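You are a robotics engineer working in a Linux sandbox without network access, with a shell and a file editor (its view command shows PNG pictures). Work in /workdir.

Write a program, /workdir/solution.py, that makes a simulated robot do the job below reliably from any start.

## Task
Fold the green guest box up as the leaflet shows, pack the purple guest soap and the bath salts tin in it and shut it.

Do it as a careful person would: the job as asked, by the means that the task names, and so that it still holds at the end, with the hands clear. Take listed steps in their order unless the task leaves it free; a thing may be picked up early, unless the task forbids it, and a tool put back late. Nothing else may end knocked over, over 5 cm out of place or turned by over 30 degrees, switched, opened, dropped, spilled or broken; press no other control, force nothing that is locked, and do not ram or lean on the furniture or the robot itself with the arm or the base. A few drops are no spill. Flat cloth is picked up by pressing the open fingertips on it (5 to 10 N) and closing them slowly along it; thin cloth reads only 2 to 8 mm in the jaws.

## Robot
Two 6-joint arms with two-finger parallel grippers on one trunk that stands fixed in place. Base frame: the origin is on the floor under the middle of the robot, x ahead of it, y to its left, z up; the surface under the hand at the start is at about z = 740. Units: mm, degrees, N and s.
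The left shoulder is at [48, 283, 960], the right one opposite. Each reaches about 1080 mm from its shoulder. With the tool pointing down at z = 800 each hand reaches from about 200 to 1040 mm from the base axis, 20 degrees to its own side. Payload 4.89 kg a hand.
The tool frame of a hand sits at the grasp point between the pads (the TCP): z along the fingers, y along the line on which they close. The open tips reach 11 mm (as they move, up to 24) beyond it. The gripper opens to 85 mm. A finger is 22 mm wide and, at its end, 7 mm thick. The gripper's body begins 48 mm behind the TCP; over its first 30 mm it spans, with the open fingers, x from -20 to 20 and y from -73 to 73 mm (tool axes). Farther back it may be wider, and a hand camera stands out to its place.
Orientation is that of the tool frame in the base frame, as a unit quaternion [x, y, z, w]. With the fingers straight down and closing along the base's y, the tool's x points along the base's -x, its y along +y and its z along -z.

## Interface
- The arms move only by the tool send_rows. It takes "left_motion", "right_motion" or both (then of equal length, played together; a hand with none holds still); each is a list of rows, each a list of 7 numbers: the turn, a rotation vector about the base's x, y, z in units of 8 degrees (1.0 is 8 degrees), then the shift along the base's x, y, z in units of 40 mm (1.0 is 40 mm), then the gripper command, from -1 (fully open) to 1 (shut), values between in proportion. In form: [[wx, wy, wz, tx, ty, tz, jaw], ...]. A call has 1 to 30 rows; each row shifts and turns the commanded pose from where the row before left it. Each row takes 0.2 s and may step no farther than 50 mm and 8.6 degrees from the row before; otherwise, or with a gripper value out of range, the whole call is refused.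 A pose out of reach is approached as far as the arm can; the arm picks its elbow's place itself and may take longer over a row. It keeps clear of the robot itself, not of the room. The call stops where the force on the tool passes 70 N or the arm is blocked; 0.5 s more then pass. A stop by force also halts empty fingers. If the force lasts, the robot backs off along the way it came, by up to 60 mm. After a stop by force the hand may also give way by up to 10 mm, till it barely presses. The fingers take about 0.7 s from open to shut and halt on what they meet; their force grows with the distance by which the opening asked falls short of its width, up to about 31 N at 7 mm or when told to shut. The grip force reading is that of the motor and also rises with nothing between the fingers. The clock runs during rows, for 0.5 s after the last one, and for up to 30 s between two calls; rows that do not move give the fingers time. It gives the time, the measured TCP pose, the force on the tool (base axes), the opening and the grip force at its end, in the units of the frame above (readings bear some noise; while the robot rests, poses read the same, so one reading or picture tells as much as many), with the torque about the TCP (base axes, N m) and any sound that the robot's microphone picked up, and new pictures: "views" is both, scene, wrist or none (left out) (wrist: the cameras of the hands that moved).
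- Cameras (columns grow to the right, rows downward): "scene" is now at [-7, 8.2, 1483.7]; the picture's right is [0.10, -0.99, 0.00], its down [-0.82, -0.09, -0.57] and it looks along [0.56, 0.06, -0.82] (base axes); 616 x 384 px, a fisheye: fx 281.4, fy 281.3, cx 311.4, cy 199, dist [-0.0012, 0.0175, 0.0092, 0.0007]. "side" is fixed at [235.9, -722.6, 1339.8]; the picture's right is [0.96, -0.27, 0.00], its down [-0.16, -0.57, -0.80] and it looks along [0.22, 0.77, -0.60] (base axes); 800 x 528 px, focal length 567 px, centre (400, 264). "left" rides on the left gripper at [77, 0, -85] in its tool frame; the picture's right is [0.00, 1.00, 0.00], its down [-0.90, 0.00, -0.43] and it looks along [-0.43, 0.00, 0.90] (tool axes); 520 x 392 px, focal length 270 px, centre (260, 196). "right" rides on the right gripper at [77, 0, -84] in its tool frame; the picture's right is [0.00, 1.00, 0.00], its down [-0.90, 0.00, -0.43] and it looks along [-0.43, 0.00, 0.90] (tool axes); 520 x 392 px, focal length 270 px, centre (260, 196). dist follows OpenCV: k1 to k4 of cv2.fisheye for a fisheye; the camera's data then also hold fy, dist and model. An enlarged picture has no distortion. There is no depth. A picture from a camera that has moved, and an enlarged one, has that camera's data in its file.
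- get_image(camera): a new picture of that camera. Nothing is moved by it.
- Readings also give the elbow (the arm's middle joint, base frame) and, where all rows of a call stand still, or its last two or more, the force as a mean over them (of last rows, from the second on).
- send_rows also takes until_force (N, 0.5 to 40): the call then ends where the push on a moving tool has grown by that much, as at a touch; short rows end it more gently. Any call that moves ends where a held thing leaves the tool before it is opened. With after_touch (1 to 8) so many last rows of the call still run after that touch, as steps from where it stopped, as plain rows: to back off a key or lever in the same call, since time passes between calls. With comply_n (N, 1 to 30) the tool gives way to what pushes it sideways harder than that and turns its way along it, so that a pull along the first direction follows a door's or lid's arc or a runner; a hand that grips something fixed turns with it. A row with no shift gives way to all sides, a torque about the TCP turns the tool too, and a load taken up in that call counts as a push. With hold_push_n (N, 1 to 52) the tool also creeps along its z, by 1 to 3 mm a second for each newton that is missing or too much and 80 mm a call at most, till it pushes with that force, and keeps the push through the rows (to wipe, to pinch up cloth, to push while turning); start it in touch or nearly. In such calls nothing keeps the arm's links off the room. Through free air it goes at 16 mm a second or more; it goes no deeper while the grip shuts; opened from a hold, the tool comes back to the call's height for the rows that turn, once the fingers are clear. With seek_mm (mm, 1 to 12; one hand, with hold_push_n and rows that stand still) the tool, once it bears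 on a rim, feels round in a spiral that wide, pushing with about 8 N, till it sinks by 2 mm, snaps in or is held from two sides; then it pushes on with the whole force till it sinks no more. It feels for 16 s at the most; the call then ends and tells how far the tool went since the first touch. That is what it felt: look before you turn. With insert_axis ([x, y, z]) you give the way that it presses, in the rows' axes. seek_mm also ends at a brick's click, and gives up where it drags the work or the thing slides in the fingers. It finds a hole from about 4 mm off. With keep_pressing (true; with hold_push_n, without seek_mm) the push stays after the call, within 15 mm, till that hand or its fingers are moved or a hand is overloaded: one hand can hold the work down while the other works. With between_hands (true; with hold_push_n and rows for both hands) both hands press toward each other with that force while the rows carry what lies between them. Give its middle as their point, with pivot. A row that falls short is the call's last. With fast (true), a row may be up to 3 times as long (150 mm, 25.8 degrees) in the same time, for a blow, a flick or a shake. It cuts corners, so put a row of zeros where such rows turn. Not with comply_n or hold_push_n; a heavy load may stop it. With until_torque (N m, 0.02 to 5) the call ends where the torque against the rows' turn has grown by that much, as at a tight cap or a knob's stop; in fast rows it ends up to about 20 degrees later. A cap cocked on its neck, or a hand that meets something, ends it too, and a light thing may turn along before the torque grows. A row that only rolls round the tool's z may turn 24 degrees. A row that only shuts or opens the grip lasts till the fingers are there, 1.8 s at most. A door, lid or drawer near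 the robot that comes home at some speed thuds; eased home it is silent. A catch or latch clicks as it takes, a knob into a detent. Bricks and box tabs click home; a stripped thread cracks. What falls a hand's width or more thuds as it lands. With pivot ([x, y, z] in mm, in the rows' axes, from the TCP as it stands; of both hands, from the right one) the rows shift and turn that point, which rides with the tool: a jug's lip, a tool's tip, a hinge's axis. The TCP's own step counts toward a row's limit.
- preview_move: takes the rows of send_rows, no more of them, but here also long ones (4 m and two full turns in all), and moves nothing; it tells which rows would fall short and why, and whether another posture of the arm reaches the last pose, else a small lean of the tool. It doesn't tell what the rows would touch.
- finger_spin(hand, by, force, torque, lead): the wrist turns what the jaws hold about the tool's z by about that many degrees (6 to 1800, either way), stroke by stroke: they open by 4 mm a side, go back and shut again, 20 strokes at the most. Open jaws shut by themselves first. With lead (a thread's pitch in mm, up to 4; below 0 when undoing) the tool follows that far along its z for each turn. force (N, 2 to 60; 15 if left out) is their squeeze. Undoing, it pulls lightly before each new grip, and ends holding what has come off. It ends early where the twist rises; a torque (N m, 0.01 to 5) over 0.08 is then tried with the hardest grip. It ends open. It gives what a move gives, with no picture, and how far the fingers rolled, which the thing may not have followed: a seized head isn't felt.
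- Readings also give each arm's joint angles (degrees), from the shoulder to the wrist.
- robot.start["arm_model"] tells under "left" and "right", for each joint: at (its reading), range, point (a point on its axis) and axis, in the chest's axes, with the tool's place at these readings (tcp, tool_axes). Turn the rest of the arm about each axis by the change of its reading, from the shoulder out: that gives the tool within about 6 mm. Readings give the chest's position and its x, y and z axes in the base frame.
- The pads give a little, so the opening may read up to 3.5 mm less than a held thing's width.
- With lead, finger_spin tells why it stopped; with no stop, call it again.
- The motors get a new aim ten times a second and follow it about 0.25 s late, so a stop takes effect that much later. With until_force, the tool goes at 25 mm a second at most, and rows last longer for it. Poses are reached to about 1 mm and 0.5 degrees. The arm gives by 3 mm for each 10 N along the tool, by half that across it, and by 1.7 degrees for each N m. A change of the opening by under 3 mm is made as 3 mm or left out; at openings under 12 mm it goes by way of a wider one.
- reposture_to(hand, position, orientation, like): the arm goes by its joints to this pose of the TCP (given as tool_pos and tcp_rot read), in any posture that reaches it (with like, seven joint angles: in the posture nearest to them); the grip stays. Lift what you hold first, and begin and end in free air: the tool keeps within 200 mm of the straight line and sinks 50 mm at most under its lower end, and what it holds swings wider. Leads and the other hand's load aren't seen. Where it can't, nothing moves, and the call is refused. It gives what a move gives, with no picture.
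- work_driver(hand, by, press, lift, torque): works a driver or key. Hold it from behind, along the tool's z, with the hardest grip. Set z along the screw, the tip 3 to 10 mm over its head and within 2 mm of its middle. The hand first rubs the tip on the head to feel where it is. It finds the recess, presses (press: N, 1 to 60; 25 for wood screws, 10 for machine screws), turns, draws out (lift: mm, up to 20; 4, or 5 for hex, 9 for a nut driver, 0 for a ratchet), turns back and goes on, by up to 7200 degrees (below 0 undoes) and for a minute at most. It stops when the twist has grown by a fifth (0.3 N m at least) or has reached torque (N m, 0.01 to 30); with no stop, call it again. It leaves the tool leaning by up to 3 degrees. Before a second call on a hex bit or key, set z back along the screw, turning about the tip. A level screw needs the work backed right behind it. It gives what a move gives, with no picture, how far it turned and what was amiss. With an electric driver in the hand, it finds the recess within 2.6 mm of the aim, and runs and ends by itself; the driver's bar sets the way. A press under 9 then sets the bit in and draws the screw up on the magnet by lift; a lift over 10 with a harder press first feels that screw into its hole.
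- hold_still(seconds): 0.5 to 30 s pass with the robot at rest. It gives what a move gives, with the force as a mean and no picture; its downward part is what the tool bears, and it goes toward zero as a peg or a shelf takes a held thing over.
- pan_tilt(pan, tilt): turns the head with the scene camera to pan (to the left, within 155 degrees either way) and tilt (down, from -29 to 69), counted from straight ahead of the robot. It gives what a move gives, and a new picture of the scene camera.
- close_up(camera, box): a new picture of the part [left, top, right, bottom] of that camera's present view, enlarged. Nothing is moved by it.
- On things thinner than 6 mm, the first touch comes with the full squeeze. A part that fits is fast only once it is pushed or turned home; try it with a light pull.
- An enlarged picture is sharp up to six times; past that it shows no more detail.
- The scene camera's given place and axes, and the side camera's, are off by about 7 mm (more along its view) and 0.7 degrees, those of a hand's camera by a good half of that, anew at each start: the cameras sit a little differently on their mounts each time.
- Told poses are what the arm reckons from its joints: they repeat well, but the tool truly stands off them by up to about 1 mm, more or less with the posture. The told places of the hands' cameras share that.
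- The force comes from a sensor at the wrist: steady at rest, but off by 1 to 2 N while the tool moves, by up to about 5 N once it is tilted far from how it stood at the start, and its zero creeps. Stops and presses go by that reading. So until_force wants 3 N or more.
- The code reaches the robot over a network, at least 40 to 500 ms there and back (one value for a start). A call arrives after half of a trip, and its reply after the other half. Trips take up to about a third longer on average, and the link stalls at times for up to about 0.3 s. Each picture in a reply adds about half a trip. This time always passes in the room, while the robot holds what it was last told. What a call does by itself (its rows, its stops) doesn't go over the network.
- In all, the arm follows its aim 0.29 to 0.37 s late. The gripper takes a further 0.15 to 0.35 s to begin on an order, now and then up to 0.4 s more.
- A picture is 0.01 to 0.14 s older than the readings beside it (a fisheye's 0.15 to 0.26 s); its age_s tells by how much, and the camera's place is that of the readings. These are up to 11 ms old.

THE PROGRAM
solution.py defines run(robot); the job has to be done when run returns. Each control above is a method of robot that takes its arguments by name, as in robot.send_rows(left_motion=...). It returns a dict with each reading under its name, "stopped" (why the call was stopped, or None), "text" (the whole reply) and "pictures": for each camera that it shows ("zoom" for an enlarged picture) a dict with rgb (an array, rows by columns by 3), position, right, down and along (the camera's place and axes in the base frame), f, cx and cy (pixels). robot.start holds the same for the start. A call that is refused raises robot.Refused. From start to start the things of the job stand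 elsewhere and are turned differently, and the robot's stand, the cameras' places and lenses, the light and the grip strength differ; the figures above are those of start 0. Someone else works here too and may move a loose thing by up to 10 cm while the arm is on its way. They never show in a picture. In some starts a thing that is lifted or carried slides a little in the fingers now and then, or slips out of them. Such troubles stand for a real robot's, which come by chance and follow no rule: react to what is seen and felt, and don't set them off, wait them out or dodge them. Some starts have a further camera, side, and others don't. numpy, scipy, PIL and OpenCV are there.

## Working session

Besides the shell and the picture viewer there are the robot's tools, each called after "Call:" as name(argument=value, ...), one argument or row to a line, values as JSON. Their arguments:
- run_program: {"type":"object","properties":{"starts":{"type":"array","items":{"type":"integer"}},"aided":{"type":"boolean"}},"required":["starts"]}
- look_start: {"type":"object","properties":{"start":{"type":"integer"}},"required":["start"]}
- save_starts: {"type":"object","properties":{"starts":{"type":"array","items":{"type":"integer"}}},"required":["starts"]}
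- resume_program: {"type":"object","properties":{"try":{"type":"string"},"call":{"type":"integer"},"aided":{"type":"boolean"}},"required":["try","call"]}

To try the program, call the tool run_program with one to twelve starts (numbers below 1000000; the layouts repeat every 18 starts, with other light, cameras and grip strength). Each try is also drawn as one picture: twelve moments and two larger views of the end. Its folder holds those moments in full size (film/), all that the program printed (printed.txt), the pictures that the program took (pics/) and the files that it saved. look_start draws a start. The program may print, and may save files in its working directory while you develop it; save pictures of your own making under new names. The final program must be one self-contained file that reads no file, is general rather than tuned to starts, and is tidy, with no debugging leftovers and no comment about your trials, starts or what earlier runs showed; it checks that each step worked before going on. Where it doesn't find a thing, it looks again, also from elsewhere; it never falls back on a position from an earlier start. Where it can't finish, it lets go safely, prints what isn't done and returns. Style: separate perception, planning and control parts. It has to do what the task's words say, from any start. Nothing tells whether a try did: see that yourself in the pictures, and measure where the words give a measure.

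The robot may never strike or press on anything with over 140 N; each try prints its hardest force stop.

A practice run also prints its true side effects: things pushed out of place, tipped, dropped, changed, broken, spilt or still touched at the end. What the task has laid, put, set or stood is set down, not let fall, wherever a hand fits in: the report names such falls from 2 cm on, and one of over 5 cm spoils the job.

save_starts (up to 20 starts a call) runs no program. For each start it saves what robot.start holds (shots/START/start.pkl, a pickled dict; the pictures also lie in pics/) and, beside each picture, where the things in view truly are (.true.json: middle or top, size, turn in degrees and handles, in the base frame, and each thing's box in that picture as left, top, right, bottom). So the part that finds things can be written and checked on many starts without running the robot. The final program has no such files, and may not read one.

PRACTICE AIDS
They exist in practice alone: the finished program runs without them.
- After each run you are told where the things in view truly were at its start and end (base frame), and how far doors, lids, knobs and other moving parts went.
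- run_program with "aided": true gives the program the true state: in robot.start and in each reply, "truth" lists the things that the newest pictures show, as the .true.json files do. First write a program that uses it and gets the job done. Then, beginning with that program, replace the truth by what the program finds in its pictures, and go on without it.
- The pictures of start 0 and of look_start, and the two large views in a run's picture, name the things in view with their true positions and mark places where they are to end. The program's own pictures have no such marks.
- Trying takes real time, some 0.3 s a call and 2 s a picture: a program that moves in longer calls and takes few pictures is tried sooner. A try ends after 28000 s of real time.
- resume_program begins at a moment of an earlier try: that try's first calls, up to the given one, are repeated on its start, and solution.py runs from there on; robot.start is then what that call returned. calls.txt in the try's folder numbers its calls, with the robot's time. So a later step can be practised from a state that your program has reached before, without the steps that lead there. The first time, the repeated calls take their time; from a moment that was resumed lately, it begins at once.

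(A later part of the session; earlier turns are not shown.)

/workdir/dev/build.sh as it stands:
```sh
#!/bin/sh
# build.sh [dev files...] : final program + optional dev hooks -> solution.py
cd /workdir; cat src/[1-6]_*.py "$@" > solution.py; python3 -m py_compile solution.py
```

```bash
cd /workdir; cat src/6_job.py; cat dev/hook.py; cat dev/resume.py
```

```text
# ======================================================================================
# The job
# ======================================================================================

ANY_ANGLE = range(0, 112, 3)


class Job:
    """The steps of the leaflet and the packing, each with its check."""

    def __init__(self, robot):
        self.robot = robot
        self.bench = Bench(robot)
        self.box = self.bench.box
        self.tray = self.placer = None

    def survey(self):
        """Finds the blank and what stands round it, and calibrates the hands' cameras on it."""
        bench, box = self.bench, self.box
        bench.park(*HANDS)
        for pan in (0, -20, 20):
            view = View(self.robot.pan_tilt(pan=pan, tilt=57)['pictures']['scene'])
            rough = rough_frame(view, box, 300, range(-180, 180, 4))
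            if rough:
                break
        else:
            raise Trouble('the flat box was not found')
        seen = fit_box([view], rough, {})
        box.frame = rough = seen.frame if seen else rough
        found = [find_tray(view), find_leaflet(view, rough)]
        self.calibrate('right')
        error = box.frame.place - rough.place
        error = error * (1, 1, 0) * (np.linalg.norm(error[:2]) < 25)
        found = [each and each._replace(frame=Frame(*each.frame.place + error)) for each in found]
        self.tray = found[0]
        self.placer = Placer([each for each in found if each], box.frame)
        bench.park('right')
        origin = box.frame.origin
        self.calibrate('left')
        if np.linalg.norm(origin - box.frame.origin) < 4:
            bench.arms.offset['left'] = origin - box.frame.origin

    def calibrate(self, hand):
        bench, box = self.bench, self.box
        views = []
        for pose in overviews(hand):
            bench.travel(hand, pose)
            views.append(bench.view(hand))
        start = rough_frame(views[0], box, 132, range(-32, 33, 4))
        seen = start and fit_box(views, start, {}, calibrate=True)
        if not seen:
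            raise Trouble(f'the {hand} camera did not find the flat box')
        box.frame, bench.mounts[hand] = seen.frame, seen.mount

    def glance(self, hand):
        """Corrects the box's place from where the hand is; returns the view and whether it could."""
        view = self.bench.view(hand)
        seen = locate_box(view, self.box, bool(self.bench.held))
        if seen:
            self.box.frame = seen.frame
        return view, bool(seen)

    def find_box(self, hand):
        if self.glance(hand)[1]:
            return
        self.bench.park(other(hand))
        for pose in overviews(hand):
            self.bench.travel(hand, pose.opened(self.bench.aim(hand).w))
            if self.glance(hand)[1]:
                return
        raise Trouble('the box was not found')

    def measure(self, hand, ranges, good=lambda angles: True):
        """Reads the angles of worked creases; looks again from elsewhere unless they are plain and good."""
        bench, box = self.bench, self.box
        here = bench.aim(hand)
        camera = here.R.apply(U)
        for shift in (0 * Z, 20 * Z + 45 * camera, 35 * Z + 50 * OWN_SIDE[hand], 45 * Z + 70 * camera):
            if shift.any():
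                bench.travel(hand, here.moved(shift))
            found = crease_angles(self.glance(hand)[0], box, ranges)
            if found:
                box.angles.update(found)
                box.unsure -= set(found)
                if good(box.angles):
                    return
        raise Trouble(f'the {" and the ".join(ranges)} did not stay as folded')

    def make_room(self, step):
        """Slides the box to where the hands can do the step, if they cannot where it lies."""
        bench, hand = self.bench, HOLDS[step].hand
        steps = list(HOLDS)[list(HOLDS).index(step):]
        for _ in range(4):
            goal = self.placer.better_place(self.box, steps)
            if not goal:
                return
            bench.release()
            bench.park(other(hand))
            bench.travel(hand, dragging(hand).at_height(CLEAR))
            self.find_box(hand)
            bench.drag(hand, goal)
            self.find_box(hand)

    def hold_for(self, step):
        bench, hold = self.bench, HOLDS[step]
        if bench.held is hold:
            return
        if bench.held and bench.held.hand == hold.hand:
            bench.release(20)
            bench.hold(hold, 20)
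            return
        bench.release()
        bench.park(other(hold.hand))
        bench.travel(hold.hand, hold.pose.at_height(max(CLEAR, hold.pose.tips[2] + 70)))
        self.find_box(hold.hand)
        bench.hold(hold)

    def lift_edge(self, name):
        """Gets the fingers behind a panel's edge; returns its angle then and the shift of the path."""
        bench, fold, angle = self.bench, FOLDS[name], self.box.angles.get(name, 0)
        self.box.unsure.add(name)
        if angle > 12:
            bench.travel(fold.hand, fold.behind(angle))
            return min(angle, 80) - 8, 0 * Z
        for skim in (.3, 0, .5, -.3, .2, .6):
            self.glance(fold.hand)
            shift = bench.lift_edge(fold, skim)
            if shift is not None:
                return 35, shift
        raise Trouble(f'the edge of the {name} could not be lifted')

    def fold_edge(self, name):
        bench, box, fold = self.bench, self.box, FOLDS[name]
        self.make_room(name)
        self.hold_for(name)
        bench.travel(fold.hand, fold.beside(bench.GAP, CLEAR))
        if name in box.unsure:
            self.measure(fold.hand, {name: ANY_ANGLE})
        if box.angles.get(name, 0) < fold.least:
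            angle, shift = self.lift_edge(name)
            bench.move(fold.hand, [pose.moved(shift) for pose in fold.sweep(angle) + fold.retreat()])
            box.angles[name] = fold.rest
            self.measure(fold.hand, {name: ANY_ANGLE}, lambda angles: angles[name] >= fold.least)

    def fold_ear(self, name):
        bench, hand = self.bench, other(HOLDS[name].hand)
        self.make_room(name)
        self.hold_for(name)
        path = ear_path(name)
        bench.travel(hand, path[0].at_height(CLEAR))
        self.glance(hand)
        self.box.unsure.add(name)
        bench.move(hand, path)
        self.box.angles[name] = 84
        self.measure(hand, {name: ANY_ANGLE}, lambda angles: angles[name] > 74)

    def roll_front_wall(self):
        bench, box = self.bench, self.box
        front = {'front wall': range(0, 49, 4), 'inner wall': range(18, 91, 5)}
        if box.unsure or box.angles.get('front wall', 0) < 18:
            self.hold_for('inner wall')
            bench.travel('left', tips_at((0, 90, 140), pointing(V), 36))
            if box.unsure:
                self.measure('left', front)
            path = front_raise(box.angles.get('front wall', 0), box.angles['inner wall'])
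            bench.travel('left', path[0].at_height(CLEAR))
            self.glance('left')
            box.unsure.update(front)
            bench.move('left', path)
            box.angles['front wall'] = 35
        bench.travel('left', tips_at((0, 200, CLEAR + 10), pointing(-U)))
        bench.release()
        bench.travel('right', drawing(72, CLEAR - 50))
        self.measure('right', front, lambda angles: angles['front wall'] > 18)
        bench.draw_sides()
        box.unsure.update(front)
        path = front_roll(box.angles['front wall'], box.angles['inner wall'])
        bench.travel('left', path[0])
        bench.move('left', path)
        if not bench.seat_tabs():
            raise Trouble('the tabs did not click into their slots')
        box.angles.update(LOCKED)
        box.unsure.clear()
        bench.release()
        bench.park('right')
        bench.travel('left', dragging('left').at_height(CLEAR))
        self.find_box('left')

    def spot(self, item, near, radius):
        """The foot and the turn of an item that stands about at near, as the left camera sees it from here."""
        frame = self.box.frame
        found = find_item(self.bench.view('left'), item, frame.to_base(near), near[2], radius)
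        if found:
            yaw = (found.place[2] - frame.place[2] + 90) % 180 - 90
            return frame.from_base(found.origin) + near[2] * Z, yaw * (item is SOAP)
        return None

    def on_floor(self, point):
        """The point of the tray, the base or the table under a point."""
        point = point * (1, 1, 0)
        if self.tray and self.tray.gap(self.box.frame.to_base(point)) < -8:
            return point + TRAY_FLOOR * Z
        return point + CARD * Z * (abs(point[0]) < 81 and -233 < point[1] < 62)

    def search(self, item):
        """Looks for an item on the tray, then in the box and on the table round both."""
        tray = self.box.frame.from_base(self.tray.frame.origin) if self.tray else 300 * V
        for centre in (tray, 0 * V, tray / 2, tray + 100 * V, tray - 100 * U, tray + 70 * U):
            self.bench.travel('left', tips_at(centre + (20, 0, 170), pointing(-U), 85))
            found = self.spot(item, self.on_floor(centre), 190)
            if found:
                return found
        raise Trouble(f'the {item.name} was not found')

    def fetch(self, item):
        """Hovers over the item until it is seen to lie still under the hand, and grips it."""
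        foot, yaw = self.search(item)
        for _ in range(5):
            before = self.on_floor(foot)
            self.bench.travel('left', gripping(item, before, yaw, 30).at_height(85))
            foot, yaw = self.spot(item, before, 120) or self.search(item)
            if np.linalg.norm(foot - before) < 8:
                break
        self.bench.pick(item, self.on_floor(foot), yaw)

    def pack(self, item):
        bench, berth = self.bench, BERTHS[item]
        bench.release()
        bench.park('right')
        self.fetch(item)
        goal = gripping(item, berth, 0, -4)
        bench.carry(item, goal.at_height(CARRY))
        self.find_box('left')
        hanging = bench.aim('left').tips - (goal.tips - berth)
        foot, _ = self.spot(item, hanging, 25) or (hanging, 0)
        bench.carry(item, goal.at_height(CARRY).moved((hanging - foot) * U))
        if not bench.set_down(item):
            raise Trouble(f'the {item.name} slipped from the fingers')
        self.find_box('left')
        found = self.spot(item, berth, 60)
        if not found or np.linalg.norm((found[0] - berth) * (1, .3, 0)) > 5 or abs(found[1]) > 12:
            raise Trouble(f'the {item.name} does not lie in its place')

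    def shut_lid(self):
        bench, box, path = self.bench, self.box, LID_PATH
        self.hold_for('lid')
        flap = box.angles['flap']
        pinch = path.pinching(0, flap, 36)
        bench.travel('right', pinch.backed(90))
        self.glance('right')
        bench.move('right', [pinch.backed(35), pinch] + [pinch.opened(0)] * 5)
        bench.move('right', path.swing(flap), carrying=True)
        bench.move('right', path.straddle(flap))
        bench.move('right', path.upright() + path.wings_in())
        free = bench.force('right')
        tuck = path.flap_in()
        for part in (tuck[:-3], tuck[-3:]):
            bench.move('right', part)
            if np.linalg.norm(bench.force('right') - free) > 12:
                raise Trouble('the flap did not go in')
        bench.move('right', path.down())
        bench.move('right', [bench.aim('right').moved(z * Z) for z in (3, 10, 30, 80)])
        box.angles.update(SHUT)
        bench.release()
        bench.park('left')
        bench.travel('right', tips_at((-110, 0, 90), pointing(-U), 85))
        self.measure('right', {'lid': range(20, 97, 2)}, lambda angles: angles['lid'] > 86)

    def steps(self):
        return ([('finding the flat box', self.survey)]
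                + [(f'folding the {name} up', partial(self.fold_edge, name)) for name in ('near side', 'far side')]
                + [(f'folding the {name} in', partial(self.fold_ear, name)) for name in EARS]
                + [('lifting the inner wall', partial(self.fold_edge, 'inner wall')),
                   ('locking the front wall', self.roll_front_wall)]
                + [(f'folding the {name} up', partial(self.fold_edge, name))
                   for name in ('near wing', 'far wing', 'flap')]
                + [('making room for the lid', partial(self.make_room, 'lid'))]
                + [(f'packing the {item.name}', partial(self.pack, item)) for item in BERTHS]
                + [('shutting the lid', self.shut_lid)])

    def let_go(self):
        """The working hand first, so that the box is held until nothing pushes it."""
        bench = self.bench
        holder = bench.held.hand if bench.held else 'left'
        bench.held = None
        for hand in (other(holder), holder):
            pose = bench.aim(hand)
            if pose.tips[2] < 200:
                pose = pose.opened(min(85, pose.w + 14))
                bench.play(hand, [pose.moved(3 * Z)] * 3 + [pose.moved(15 * Z), pose.at_height(200)])
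            bench.play(hand, [self.box.frame.pose_from_base(parked(hand))], BRISK)

    def attempt(self, action, tries=3):
        """Runs a step, again from free hands if need be; returns its last trouble, or None."""
        for _ in range(tries):
            try:
                action()
                return None
            except (Trouble, self.robot.Refused) as trouble:
                last = trouble
                self.let_go()
        return last


def run(robot):
    job = Job(robot)
    steps = job.steps()
    for index, (name, action) in enumerate(steps):
        trouble = job.attempt(action)
        if trouble:
            print(f'Gave up {name}: {trouble}. Not done: ' + ', '.join(name for name, _ in steps[index:]) + '.')
            return
    job.bench.park(*HANDS)
    print('The box is folded, packed and shut.')


# ================= DEV HOOK =================
import pickle, time, traceback
np.set_printoptions(precision=1, suppress=True, linewidth=200)
TRIES = 2
def log(*a):
    with open('log.txt', 'a') as f: print(*a, file=f)
def fm(v, n=1): return '(' + ' '.join(f'{x + 0:.{n}f}'.replace('-0.0', '0') for x in v) + ')'
REF = {('green guest box', 'centre'): (0, 0), ('inside', 'top'): (0, -1.34), ('back wall', 'pivot'): (0, -62), ('front wall', 'pivot'): (0, 62), ('left side', 'pivot'): (81, 0), ('right side', 'pivot'): (-81, 0)}
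FLAT = {'lid': ((0, -116.1), ['back wall']), 'lid flap': ((0, -232.95), ['back wall', 'lid']), 'left lid wing': ((77.4, -175.1), ['back wall', 'lid']), 'right lid wing': ((-77.4, -175.1), ['back wall', 'lid']),
        'wall top': ((0, 116.05), ['front wall']), 'inner wall': ((0, 120.7), ['front wall', 'wall top']), 'left back ear': ((108.7, -59.65), ['left side']), 'left front ear': ((108.7, 59.65), ['left side']),
        'right back ear': ((-108.7, -59.65), ['right side']), 'right front ear': ((-108.7, 59.65), ['right side'])}
def mine(n): return n.replace('left', 'far').replace('right', 'near').replace('lid wing', 'wing').replace('lid flap', 'flap')
DEV = {'truth': {}, 'seen': {}, 'n': 0, 'step': '', 'bench': None}
def true_frame():
    seen = DEV['seen']; P = []; Q = []
    for (n, k), p in REF.items():
        if n in seen: P.append(p); Q.append(seen[n][k][:2])
    for n, (p, chain) in FLAT.items():
        if n in seen and all(abs(DEV['truth'].get(c, {'now': 9})['now']) < 3 for c in chain): P.append(p); Q.append(seen[n]['pivot'][:2])
    if len(P) < 2 or np.ptp(np.array(P), axis=0).max() < 50: return None
    P = np.array(P, float); Q = np.array(Q, float); p = P - P.mean(0); q = Q - Q.mean(0)
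    a = np.degrees(np.arctan2((p[:, 0] * q[:, 1] - p[:, 1] * q[:, 0]).sum(), (p * q).sum()))
    return Frame(*(Q.mean(0) - turn(Z, a).apply([*P.mean(0), 0])[:2]), a)
def true_angles(src='truth'): return {mine(n): t['now'] for n, t in DEV[src].items() if 'now' in t}
def short(an): return ' '.join(''.join(w[0] for w in n.split()).upper() + f'={a:.0f}' for n, a in sorted(an.items()) if abs(a) > 1.5)
class Spy:
    def __init__(s, robot): s.r = robot; s.start = robot.start; s.Refused = robot.Refused; s.note(robot.start)
    def note(s, r):
        if r.get('truth'):
            DEV['seen'] = {t['name'].replace('green guest box ', ''): t for t in r['truth']}; DEV['truth'].update(DEV['seen'])
    def __getattr__(s, k):
        def call(*a, **kw):
            r = getattr(s.r, k)(*a, **kw); DEV['n'] += 1; s.note(r); DEV['clock'] = r.get('clock', DEV.get('clock', 0))
            b = DEV['bench']
            for cam, pic in (r.get('pictures') or {}).items():
                tf = true_frame()
                rec = dict(n=DEV['n'], step=DEV['step'], cam=cam, pic={**pic, 'rgb': cv2.imencode('.png', np.asarray(pic['rgb']))[1]}, angles=dict(b.box.angles), unsure=set(b.box.unsure), held=bool(b.held), offset=b.arms.offset.get(cam), prior=b.box.frame.place,
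                           true=tf and tf.place, true_angles=true_angles(), seen=DEV['seen'], mount=b.mounts.get(cam))
                with open('views.pkl', 'ab') as f: pickle.dump(rec, f)
            return r
        return call
PROBE = ('shut_lid', 'draw_sides', 'roll_front_wall')
CHUNK = {'roll_front_wall': 4, 'shut_lid': 4}
_send = Arms.play
def _play(self, paths, *a, **kw):
    import sys
    f = sys._getframe(1); direct = True
    while f.f_code.co_name in ('play', 'move', 'travel', '_play'): direct &= f.f_code.co_name != 'travel'; f = f.f_back
    n = len(list(paths.values())[0]); k = CHUNK.get(f.f_code.co_name)
    if k and direct and n > k + 2:
        for i in range(0, n, k):
            r = _play(self, {h: p[i:i + k] for h, p in paths.items()}, *a, **kw)
            if r: break
        return r
    r = _send(self, paths, *a, **kw); b = DEV['bench']; msg = ''
    for h in paths:
        m, c = b.measured(h), b.aim(h)
        msg += f" {h[0].upper()}{fm(m.tips)} e{fm(m.p - c.p)} F{fm(b.force(h), 0)} w{m.w:.1f}"
        if f.f_code.co_name in ('drag', 'press'): msg += f' T{self.torque(h) @ self.aim[h].R.apply(U):.2f}'
    extra = [l[:150] for l in self.reading['text'].split('\n') if l and not re.match(r'(clock|(left|right) joints allow|(left|right)_\w+( angles)?:|chest|head|stops so far)', l)]
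    n = DEV['n']
    if f.f_code.co_name in PROBE and direct and DEV['truth']:
        self.robot.get_image(camera='scene'); tf = true_frame()
        extra += ['|', short(true_angles('seen')), tf and fm(np.r_[b.box.frame.from_base(tf.origin)[:2], tf.place[2] - b.box.frame.place[2]]), *[f"TILT{t['tilt']}" for k, t in DEV['seen'].items() if k == 'green guest box' and t['tilt']]]
    log(f"  #{n} {f.f_code.co_name} t{DEV['clock']:.0f}{msg}", r or '', *extra)
    return r
Arms.play = _play
_locate = locate_box
def locate_box(view, box, held):
    t0 = time.process_time(); s = _locate(view, box, held); tf = true_frame(); f = s and s.frame
    ref = tf or box.frame
    err = f and np.r_[ref.from_base(f.origin)[:2], f.place[2] - ref.place[2]]
    log(f"#{DEV['n']} LOC", 'FAIL' if not f else ('err' if tf else 'moved') + fm(err), 'truemoved' + fm(np.r_[box.frame.from_base(tf.origin)[:2], tf.place[2] - box.frame.place[2]]) if tf else '', short(true_angles('seen')),
        *[f"TILT{t['tilt']}" for n, t in DEV['seen'].items() if n == 'green guest box' and t['tilt']], f'{time.process_time() - t0:.1f}s')
    return s
_range = crease_angles
def crease_angles(view, box, ranges):
    t0 = time.process_time(); r = _range(view, box, ranges)
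    log(f"#{DEV['n']} RANGE", *[f"{k} {r[k] if r else -1:.0f} true {true_angles().get(k)}" for k in ranges], f'{time.process_time() - t0:.1f}s')
    return r
_item = find_item
def find_item(view, item, centre, floor, *a):
    f = _item(view, item, centre, floor, *a); t = DEV['seen'].get('purple guest soap' if item is SOAP else 'bath salts tin')
    log(f"#{DEV['n']} ITEM {item.name} floor {floor}", f and (fm(f.place - [*t['centre'][:2], t['yaw']]) if t else fm(f.place)), t and ('true', fm(DEV['bench'].box.frame.from_base(t['centre'])), t['tilt']))
    return f
_cal = Job.calibrate
def calibrate(self, hand):
    _cal(self, hand); tf = true_frame()
    log(f"#{DEV['n']} CAL {hand} mount", np.round(self.bench.mounts[hand], 2).tolist(), 'frame', fm(self.box.frame.place), tf and 'err' + fm(self.box.frame.place - tf.place))
Job.calibrate = calibrate
_drag = Bench.drag
def drag(self, hand, goal):
    log(f"#{DEV['n']} DRAG {hand}", fm(goal.place - self.box.frame.place)); _drag(self, hand, goal)
Bench.drag = drag
_attempt = Job.attempt
def attempt(self, action, tries=3):
    DEV['step'] = name = getattr(action, 'func', action).__name__ + ' ' + ' '.join(getattr(a, 'name', a) for a in getattr(action, 'args', []))
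    DEV['bench'] = self.bench
    def logged():
        log(f"#{DEV['n']} == {name} t{DEV.get('clock', 0):.0f}")
        with open('states.pkl', 'ab') as f:
            pickle.dump(dict(n=DEV['n'], step=name, place=self.box.frame.place, angles=dict(self.box.angles), unsure=set(self.box.unsure), offset=dict(self.bench.arms.offset), mounts=dict(self.bench.mounts), clicks=self.bench.arms.clicks,
                             aim={h: (p.p, p.R.as_quat(), p.w) for h, p in self.bench.arms.aim.items()}, held=[k for k, v in HOLDS.items() if v is self.bench.held][:1],
                             obstacles=self.placer and [(o.frame.place, *o[1:]) for o in self.placer.obstacles], placer=self.placer and (self.placer.home, self.placer.near_limit)), f)
        try: action()
        except Exception as e:
            log(f"#{DEV['n']} !! {type(e).__name__} {e}", '' if isinstance(e, Trouble) else traceback.format_exc()); raise
    return _attempt(self, logged, min(tries, TRIES))
Job.attempt = attempt
_run = run
def run(robot):
    try: _run(Spy(robot))
    except Exception as e: log('CRASH', traceback.format_exc()); print('CRASH', repr(e))
"""resume.py RUN CALL [extra hooks] : builds solution.py to go on from the step that began after that call"""
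import sys,pickle,base64,subprocess
run,n=sys.argv[1],int(sys.argv[2]); f=open(f'/workdir/runs/{run}/states.pkl','rb'); S=[]
while True:
    try: S.append(pickle.load(f))
    except EOFError: break
st=[s for s in S if s['n']==n][-1]; print(st['step'],{k:round(float(v)) for k,v in st['angles'].items()},st['unsure'],st['held'])
open('/tmp/resume_hook.py','w').write(f'''
import base64
ST = pickle.loads(base64.b64decode({base64.b64encode(pickle.dumps(st))!r}))
_init, _steps, _arms = Job.__init__, Job.steps, Arms.__init__
def arms_init(self, robot):
    if 'left_tool_pos' not in robot.start: robot.start = robot.hold_still(seconds=.5)
    _arms(self, robot)
def init(self, robot):
    DEV['bench'] = None; DEV['n'] = ST['n']; _init(self, robot); b = self.bench; DEV['bench'] = b
    self.box.frame = Frame(*ST['place']); self.box.angles.update(ST['angles']); self.box.unsure.update(ST['unsure'])
    b.arms.offset = ST['offset']; b.mounts = ST['mounts']; b.arms.clicks = ST['clicks']
    b.arms.aim = {{h: Pose(p, Rotation.from_quat(q), w) for h, (p, q, w) in ST['aim'].items()}}
    b.held = HOLDS[ST['held'][0]] if ST['held'] else None
    obstacles = [Obstacle(Frame(*o[0]), *o[1:]) for o in ST['obstacles']]
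    self.placer = Placer(obstacles, self.box.frame); self.placer.home, self.placer.near_limit = ST['placer']
    self.tray = ([o for o in obstacles if o.height == 30] or [None])[0]
def steps(self):
    all_ = _steps(self); names = [getattr(a, 'func', a).__name__ + ' ' + ' '.join(getattr(x, 'name', x) for x in getattr(a, 'args', [])) for _, a in all_]
    return all_[names.index(ST['step']):][:globals().get('NSTEPS', 99)]
_run2 = run
def run(robot):
    if robot.start.get('clock', 9) > 1: Job.__init__, Job.steps, Arms.__init__ = init, steps, arms_init
    _run2(robot)
''')
subprocess.run(['/workdir/dev/build.sh','dev/hook.py','/tmp/resume_hook.py',*sys.argv[3:]])
```

```bash
cd /workdir; cat src/3_perception.py
```

```text
# ======================================================================================
# Perception
# ======================================================================================

class View:
    """A picture with its camera. mount is the camera's true shift and tilt, in its own axes."""

    def __init__(self, picture, mount=None):
        self.picture = picture
        self.rgb = np.asarray(picture['rgb'], np.float32)
        self.set_mount(np.zeros(6) if mount is None else mount)
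        r, g, b = cv2.split(cv2.GaussianBlur(self.rgb, (0, 0), .7))
        green = (g - r > .08 * (g + r) + 3) & (g > b)
        ground = (r - g > .02 * r) & (r - b > .14 * r) & (r > 55)
        self.kind = green.astype(np.float32) - ground

    def set_mount(self, mount):
        told = np.column_stack([self.picture[key] for key in ('right', 'down', 'along')])
        self.position = self.picture['position'] + told @ mount[:3]
        self.axes = told @ Rotation.from_rotvec(np.radians(mount[3:])).as_matrix()

    def project(self, points):
        """Array indices (column, row) of points of the base frame."""
        camera = self.picture
        x, y, z = np.moveaxis((points - self.position) @ self.axes, -1, 0)
        if camera.get('model') == 'fisheye':
            r = np.hypot(x, y) + 1e-9
            angle = np.arctan2(r, z)
            scale = angle / r * (1 + sum(k * angle ** (2 * i + 2) for i, k in enumerate(camera['dist'])))
        else:
            scale = 1 / np.maximum(z, 5)
        return np.stack([camera['cx'] - .5 + camera['f'] * x * scale,
                         camera['cy'] - .5 + camera.get('fy', camera['f']) * y * scale], -1)

    def pixel_size(self, points):
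        return np.linalg.norm(points - self.position, axis=-1) / self.picture['f']

    def from_above(self, layer, centre, radius, step, z=0):
        """A layer laid out on a level plane: rows run along x, columns along y."""
        ticks = np.arange(-radius, radius + step / 2, step)
        x, y = np.meshgrid(centre[0] + ticks, centre[1] + ticks, indexing='ij')
        points = np.stack([x, y, np.full_like(x, TABLE + z)], -1)
        return sample(layer, self.project(points)), points


def sample(layer, pixels):
    pixels = np.asarray(pixels, np.float32)
    return cv2.remap(layer, pixels[..., 0], pixels[..., 1], cv2.INTER_LINEAR)


def fill(size, polygons):
    mask = np.zeros(size, np.float32)
    for polygon in polygons:
        cv2.fillPoly(mask, [np.round(np.clip(polygon, -2e4, 2e4) * 16).astype(np.int32)], 1, shift=4)
    return mask


def largest_blob(mask):
    labels, count = ndimage.label(mask)
    return labels == 1 + np.argmax(np.bincount(labels.ravel())[1:]) if count else mask.astype(bool)


def rough_frame(view, box, radius, turns, step=4):
    """Slides and turns the box's shadow over the picture; None if it fits nowhere."""
    half = 320
    kind, points = view.from_above(view.kind, box.frame.origin, radius + half, step)
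    size = (2 * half // step + 1,) * 2
    best, place = .45, None
    for yaw in box.frame.place[2] + np.asarray(turns):
        frame = Frame(*box.frame.place[:2], yaw)
        rays = [frame.to_base(p) - view.position for p in box_shape(box.angles).values()]
        cast = [view.position + r * (TABLE - view.position[2]) / r[:, 2:] for r in rays]
        mask = fill(size, [(c - frame.origin + half)[:, 1::-1] / step for c in cast])
        scores = cv2.matchTemplate(kind, 2 * mask - cv2.dilate(mask, np.ones((13, 13))), cv2.TM_CCORR)
        row, column = np.unravel_index(scores.argmax(), scores.shape)
        if scores.max() / mask.sum() > best:
            best = scores.max() / mask.sum()
            place = (*points[row + half // step, column + half // step, :2], yaw)
    return place and Frame(*place)


class EdgeMatches:
    """The box's edges that a camera should see, each point with the picture's edge found within reach."""
    NAMES, POINTS, OUTWARD = edge_points()
    SPAN = np.arange(-24, 24.1, .5)

    def __init__(self, view, frame, angles, reach, ignored=()):
        self.view, self.names, self.points = view, self.NAMES, self.POINTS
        moves, eye = panel_moves(angles), frame.from_base(view.position)
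        middle = self.placed(moves, self.POINTS)
        facing = ((self.placed(moves, self.POINTS + Z) - middle) * (eye - middle)).sum(1)
        self.points = self.POINTS + np.sign(facing)[:, None] * CARD / 2 * Z
        outward = self.placed(moves, self.POINTS + self.OUTWARD) - middle
        across = unit(np.cross(middle - eye, self.placed(moves, self.POINTS + np.cross(self.OUTWARD, Z)) - middle))
        across *= np.sign((across * outward).sum(1))[:, None]

        distances, sizes = np.linalg.norm(middle - eye, axis=1), view.pixel_size(frame.to_base(middle))
        own, beyond, far = (card_depths(moves, eye, middle + k * sizes[:, None] * across) - distances
                            for k in (-3, 2.5, 6))
        inside = middle - 2 * outward
        seen = card_depths(moves, eye, inside) > np.linalg.norm(inside - eye, axis=1) - .3
        seen &= np.isfinite(own) & (beyond > 8) & ~np.isin(self.NAMES, hanging_on(ignored))
        bare = np.isinf(beyond)

        corners = frame.to_base(self.placed(moves, self.points))
        pixels = view.project(corners)
        normals = unit(view.project(corners + frame.rot.apply(across)) - pixels)
        lines = pixels[:, None] + self.SPAN[:, None] * normals[:, None]
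        kind = sample(view.kind, lines)
        offsets, found = self.search(sample(view.rgb, lines), kind, bare, reach / sizes)

        self.expected = self.NAMES[seen & (kind[:, 42] != 0) & (kind[:, 54] != 0)]
        self.against = np.count_nonzero(seen & bare & np.isinf(far) & ((kind[:, 42] < -.6) | (kind[:, 55] > .6)))
        keep = seen & found
        self.names, self.points, self.normals = self.NAMES[keep], self.points[keep], normals[keep]
        self.sizes, self.weights = sizes[keep], np.where(bare, 1, .5)[keep]
        self.found = (pixels + offsets[:, None] * normals)[keep]

    def placed(self, moves, points):
        result = np.empty_like(points)
        for name, (R, shift) in moves.items():
            result[self.names == name] = points[self.names == name] @ R.T + shift
        return result

    def search(self, colours, kind, bare, reach):
        """Along each line, the nearest step from green to table or, if not bare, to another shade of green."""
        slopes = ndimage.gaussian_filter1d(colours, 1.6, axis=1, order=1)
        strength = np.where(bare[:, None], slopes[..., 0] - slopes[..., 1], np.linalg.norm(slopes, axis=2) - 2)
        deep, inside, close, outside, far = (np.roll(kind, shift, axis=1) for shift in (10, 6, -4, -7, -10))
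        steps = np.where(bare[:, None], (inside > .6) & (np.minimum(close, outside) < -.6),
                         (np.maximum(inside, deep) > .6) & (np.maximum(np.abs(outside), far) > .6))
        steps &= (strength > 1) & (strength >= ndimage.maximum_filter1d(strength, 5, axis=1))
        steps &= np.abs(self.SPAN) <= np.minimum(reach, 18)[:, None] + 1
        index = np.where(steps, np.abs(self.SPAN), 99).argmin(1).clip(1, len(self.SPAN) - 2)
        before, peak, after = (strength[np.arange(len(index)), index + k] for k in (-1, 0, 1))
        return self.SPAN[index] + .25 * (before - after) / np.minimum(before - 2 * peak + after, -1e-6), steps.any(1)

    def misses(self, frame, moves):
        pixels = self.view.project(frame.to_base(self.placed(moves, self.points)))
        return ((pixels - self.found) * self.normals).sum(1) * self.sizes


class Sighting(NamedTuple):
    """The box as fitted to pictures; settled tells that the edges alone fix its place."""
    frame: Frame
    angles: dict
    mount: np.ndarray
    settled: bool


LOOSE, HELD = vec(12, 12, 5), vec(1.5, 1.5, .7)


def fit_box(views, start, angles, leeway=LOOSE, ignored=(), calibrate=False):
    """Fits the box's place and folded creases, or the camera's mount too; None if the edges disagree."""
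    count = 3 + len(angles)
    centre = np.r_[start.place, list(angles.values()), [0] * 6 * calibrate]
    spread = np.r_[leeway, [3] * len(angles), ([3.5] * 3 + [.35] * 3) * calibrate]

    def unpack(values):
        for view in views * calibrate:
            view.set_mount(values[count:])
        return Frame(*values[:3]), dict(zip(angles, values[3:count]))

    def residuals(values):
        frame, folds = unpack(values)
        moves = panel_moves(folds)
        misses = np.concatenate([m.misses(frame, moves) * m.weights for m in matches]) / (reach / 3)
        return np.r_[np.sign(misses) * np.sqrt(np.log1p(misses ** 2)) * reach / 3, (values - centre) / spread]

    values = centre
    for reach in (14, 8, 4, 2.5) if leeway is LOOSE else (6, 4, 2.5):
        matches = [EdgeMatches(view, *unpack(values), reach, ignored) for view in views]
        result = optimize.least_squares(residuals, values, x_scale=spread, ftol=1e-4)
        values = result.x
    frame, folds = unpack(values)
    for match in matches:
        close = np.abs(match.misses(frame, panel_moves(folds))) < np.maximum(1.3, 1.5 * match.sizes)
        if close.sum() < max(20, .4 * len(match.expected), 5 * match.against):
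            return None
    doubt = np.linalg.pinv(result.jac.T @ result.jac)[:3, :3] * np.outer(*[vec(1, 1, np.radians(100))] * 2)
    return Sighting(frame, folds, values[count:], np.linalg.eigvalsh(doubt)[-1] < .8)


def locate_box(view, box, held):
    """The box in one picture of a hand's camera, or None. One that is not held may have been moved."""
    seen = held and fit_box([view], box.frame, box.angles, HELD, box.unsure)
    if seen:
        return seen
    seen = fit_box([view], box.frame, box.angles, LOOSE, box.unsure)
    if not seen:
        rough = rough_frame(view, box, 132, range(-32, 33, 4))
        seen = rough and fit_box([view], rough, box.angles, LOOSE, box.unsure)
    return seen if seen and seen.settled else None


def crease_angles(view, box, ranges):
    """Of the angles in ranges, those at which most edges of their panels show; None if few ever do."""
    panels = hanging_on(ranges)
    best, found = 4, None
    for values in product(*ranges.values()):
        angles = {**box.angles, **dict(zip(ranges, values))}
        match = EdgeMatches(view, box.frame, angles, 2)
        close = np.exp(-(match.misses(box.frame, panel_moves(angles)) / 1.5) ** 2)
        score = 1.5 * close[np.isin(match.names, panels)].sum() - .5 * np.isin(match.expected, panels).sum()
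        if score > best:
            best, found = score, angles
    seen = found and fit_box([view], box.frame, found, HELD)
    return found and {name: (seen.angles if seen else found)[name] for name in ranges}


def find_tray(view):
    rgb, points = view.from_above(view.rgb, (450, 100), 440, 4, 6)
    r, g, b = cv2.split(rgb)
    red = (r > 1.55 * g) & (r > 50) & (g < 1.45 * b + 10) & (points[..., 0] > 170) & (points[..., 0] < 720)
    blob = largest_blob(ndimage.binary_opening(red, np.ones((2, 2))))
    if blob.sum() < 300:
        return None
    (x, y), size, yaw = cv2.minAreaRect(points[blob][:, :2].astype(np.float32))
    return Obstacle(Frame(x, y, yaw), vec(*size) / 2 + 2, 30, 0)


def find_leaflet(view, blank):
    """Finds the leaflet's foot as the long line beyond the blank where wood turns to white."""
    step = 4
    rgb, points = view.from_above(view.rgb, (600, blank.origin[1]), 440, step)
    r, g, b = cv2.split(rgb)
    yellow = (r - b) / (r + g + b + 30)
    usable = ((r >= g - 2) & (r < 1.5 * g) & (r > 70)).astype(np.float32)
    fall = np.clip(np.roll(yellow, 2, 0) - np.roll(yellow, -2, 0), -.05, .08)
    fall *= np.roll(usable, 2, 0) * np.roll(usable, -2, 0)
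    fall[(points[..., 0] < blank.origin[0] + 90) | (points[..., 0] > 800)] = 0
    middle = (len(fall) - 1) / 2
    best, foot = .012, None
    for yaw in range(-30, 31):
        warp = cv2.getRotationMatrix2D((middle, middle), -yaw, 1)
        scores = cv2.blur(cv2.warpAffine(fall, warp, fall.shape), (420 // step, 3))
        row, column = np.unravel_index(scores.argmax(), scores.shape)
        if scores.max() > best:
            column, row = cv2.invertAffineTransform(warp) @ (column, row, 1)
            best, foot = scores.max(), Frame(*points[0, 0, :2] + step * vec(row, column), yaw)
    return foot and Obstacle(Frame(*foot.to_base(93 * U)[:2], foot.place[2]), vec(97, 220), 270, .6)


def outline_fit(layer, allowed, outline, normals):
    """Where an outline is brighter inside than outside all round: its score and a mask of the spot."""
    def shifted(by):
        return cv2.warpAffine(layer, np.float32([[1, 0, -by[1]], [0, 1, -by[0]]]), layer.shape)
    contrast = np.array([shifted(p - 2 * n) - shifted(p + 1.5 * n) for p, n in zip(outline, normals)])
    whole = np.where(allowed, np.percentile(contrast, 20, axis=0), 0)
    if whole.max() < 12:
        return 0, None
    scores = np.where(whole > .5 * whole.max(), contrast.mean(0), 0)
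    return scores.max(), largest_blob(scores > .9 * scores.max())


def find_soap(view, centre, floor, radius):
    """Finds the purple band, then the pale label round it."""
    rgb, points = view.from_above(view.rgb, centre, radius + 40, 1, floor + SOAP.height)
    r, g, b = cv2.split(cv2.GaussianBlur(rgb, (0, 0), .8))
    purple = ndimage.binary_opening((b - g > .13 * b + 5) & (r - g > 6), np.ones((3, 3)))
    spots = points[purple & largest_blob(ndimage.binary_dilation(purple, iterations=19))][:, :2]
    if len(spots) < 130:
        return None
    along = np.linalg.svd(spots - spots.mean(0), full_matrices=False)[2][0]
    rgb, points = view.from_above(view.rgb, spots.mean(0), 70, 1, floor + SOAP.height)
    blue = cv2.GaussianBlur(rgb[..., 2], (0, 0), .8)
    allowed = np.linalg.norm(points[..., :2] - spots.mean(0), axis=-1) < 26
    corners = vec((1, -1, 0), (1, 1, 0), (-1, 1, 0), (-1, -1, 0)) * (SOAP.length / 2, SOAP.width / 2, 0)
    best, place = 0, None
    for yaw in np.degrees(np.arctan2(along[1], along[0])) + np.arange(-9, 9.1, 1.5):
        score, spot = outline_fit(blue, allowed, *rim_points(turn(Z, yaw).apply(corners), 8))
        if score > best:
            best, place = score, Frame(*points[spot].mean(0)[:2], yaw)
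    return place


def find_tin(view, centre, floor, radius):
    """Finds the cream disc within its dark rim."""
    rgb, points = view.from_above(view.rgb, centre, radius + 30, 1, floor + TIN.height)
    r, g, b = cv2.split(cv2.GaussianBlur(rgb, (0, 0), .8))
    cream = ((r > g - 8) & (g > .7 * r) & (g > b + 5) & (g > 70)).astype(np.float32)
    allowed = (cv2.blur(cream, (29, 29)) > .7) & (cv2.erode(r, np.ones((45, 45))) > 0)
    allowed &= np.linalg.norm(points[..., :2] - centre[:2], axis=-1) < radius
    around = np.arange(0, 360, 15)
    normals = np.column_stack([cosd(around), sind(around)])
    score, spot = outline_fit(np.minimum(r, g), allowed, (TIN.width / 2 - 1.3) * normals, normals)
    return Frame(*points[spot].mean(0)[:2], 0) if score else None


def find_item(view, item, centre, floor, radius=170):
    """Place and turn of the soap or the tin near centre, if it lies at height floor; else None."""
    return (find_soap if item is SOAP else find_tin)(view, centre, floor, radius)
```

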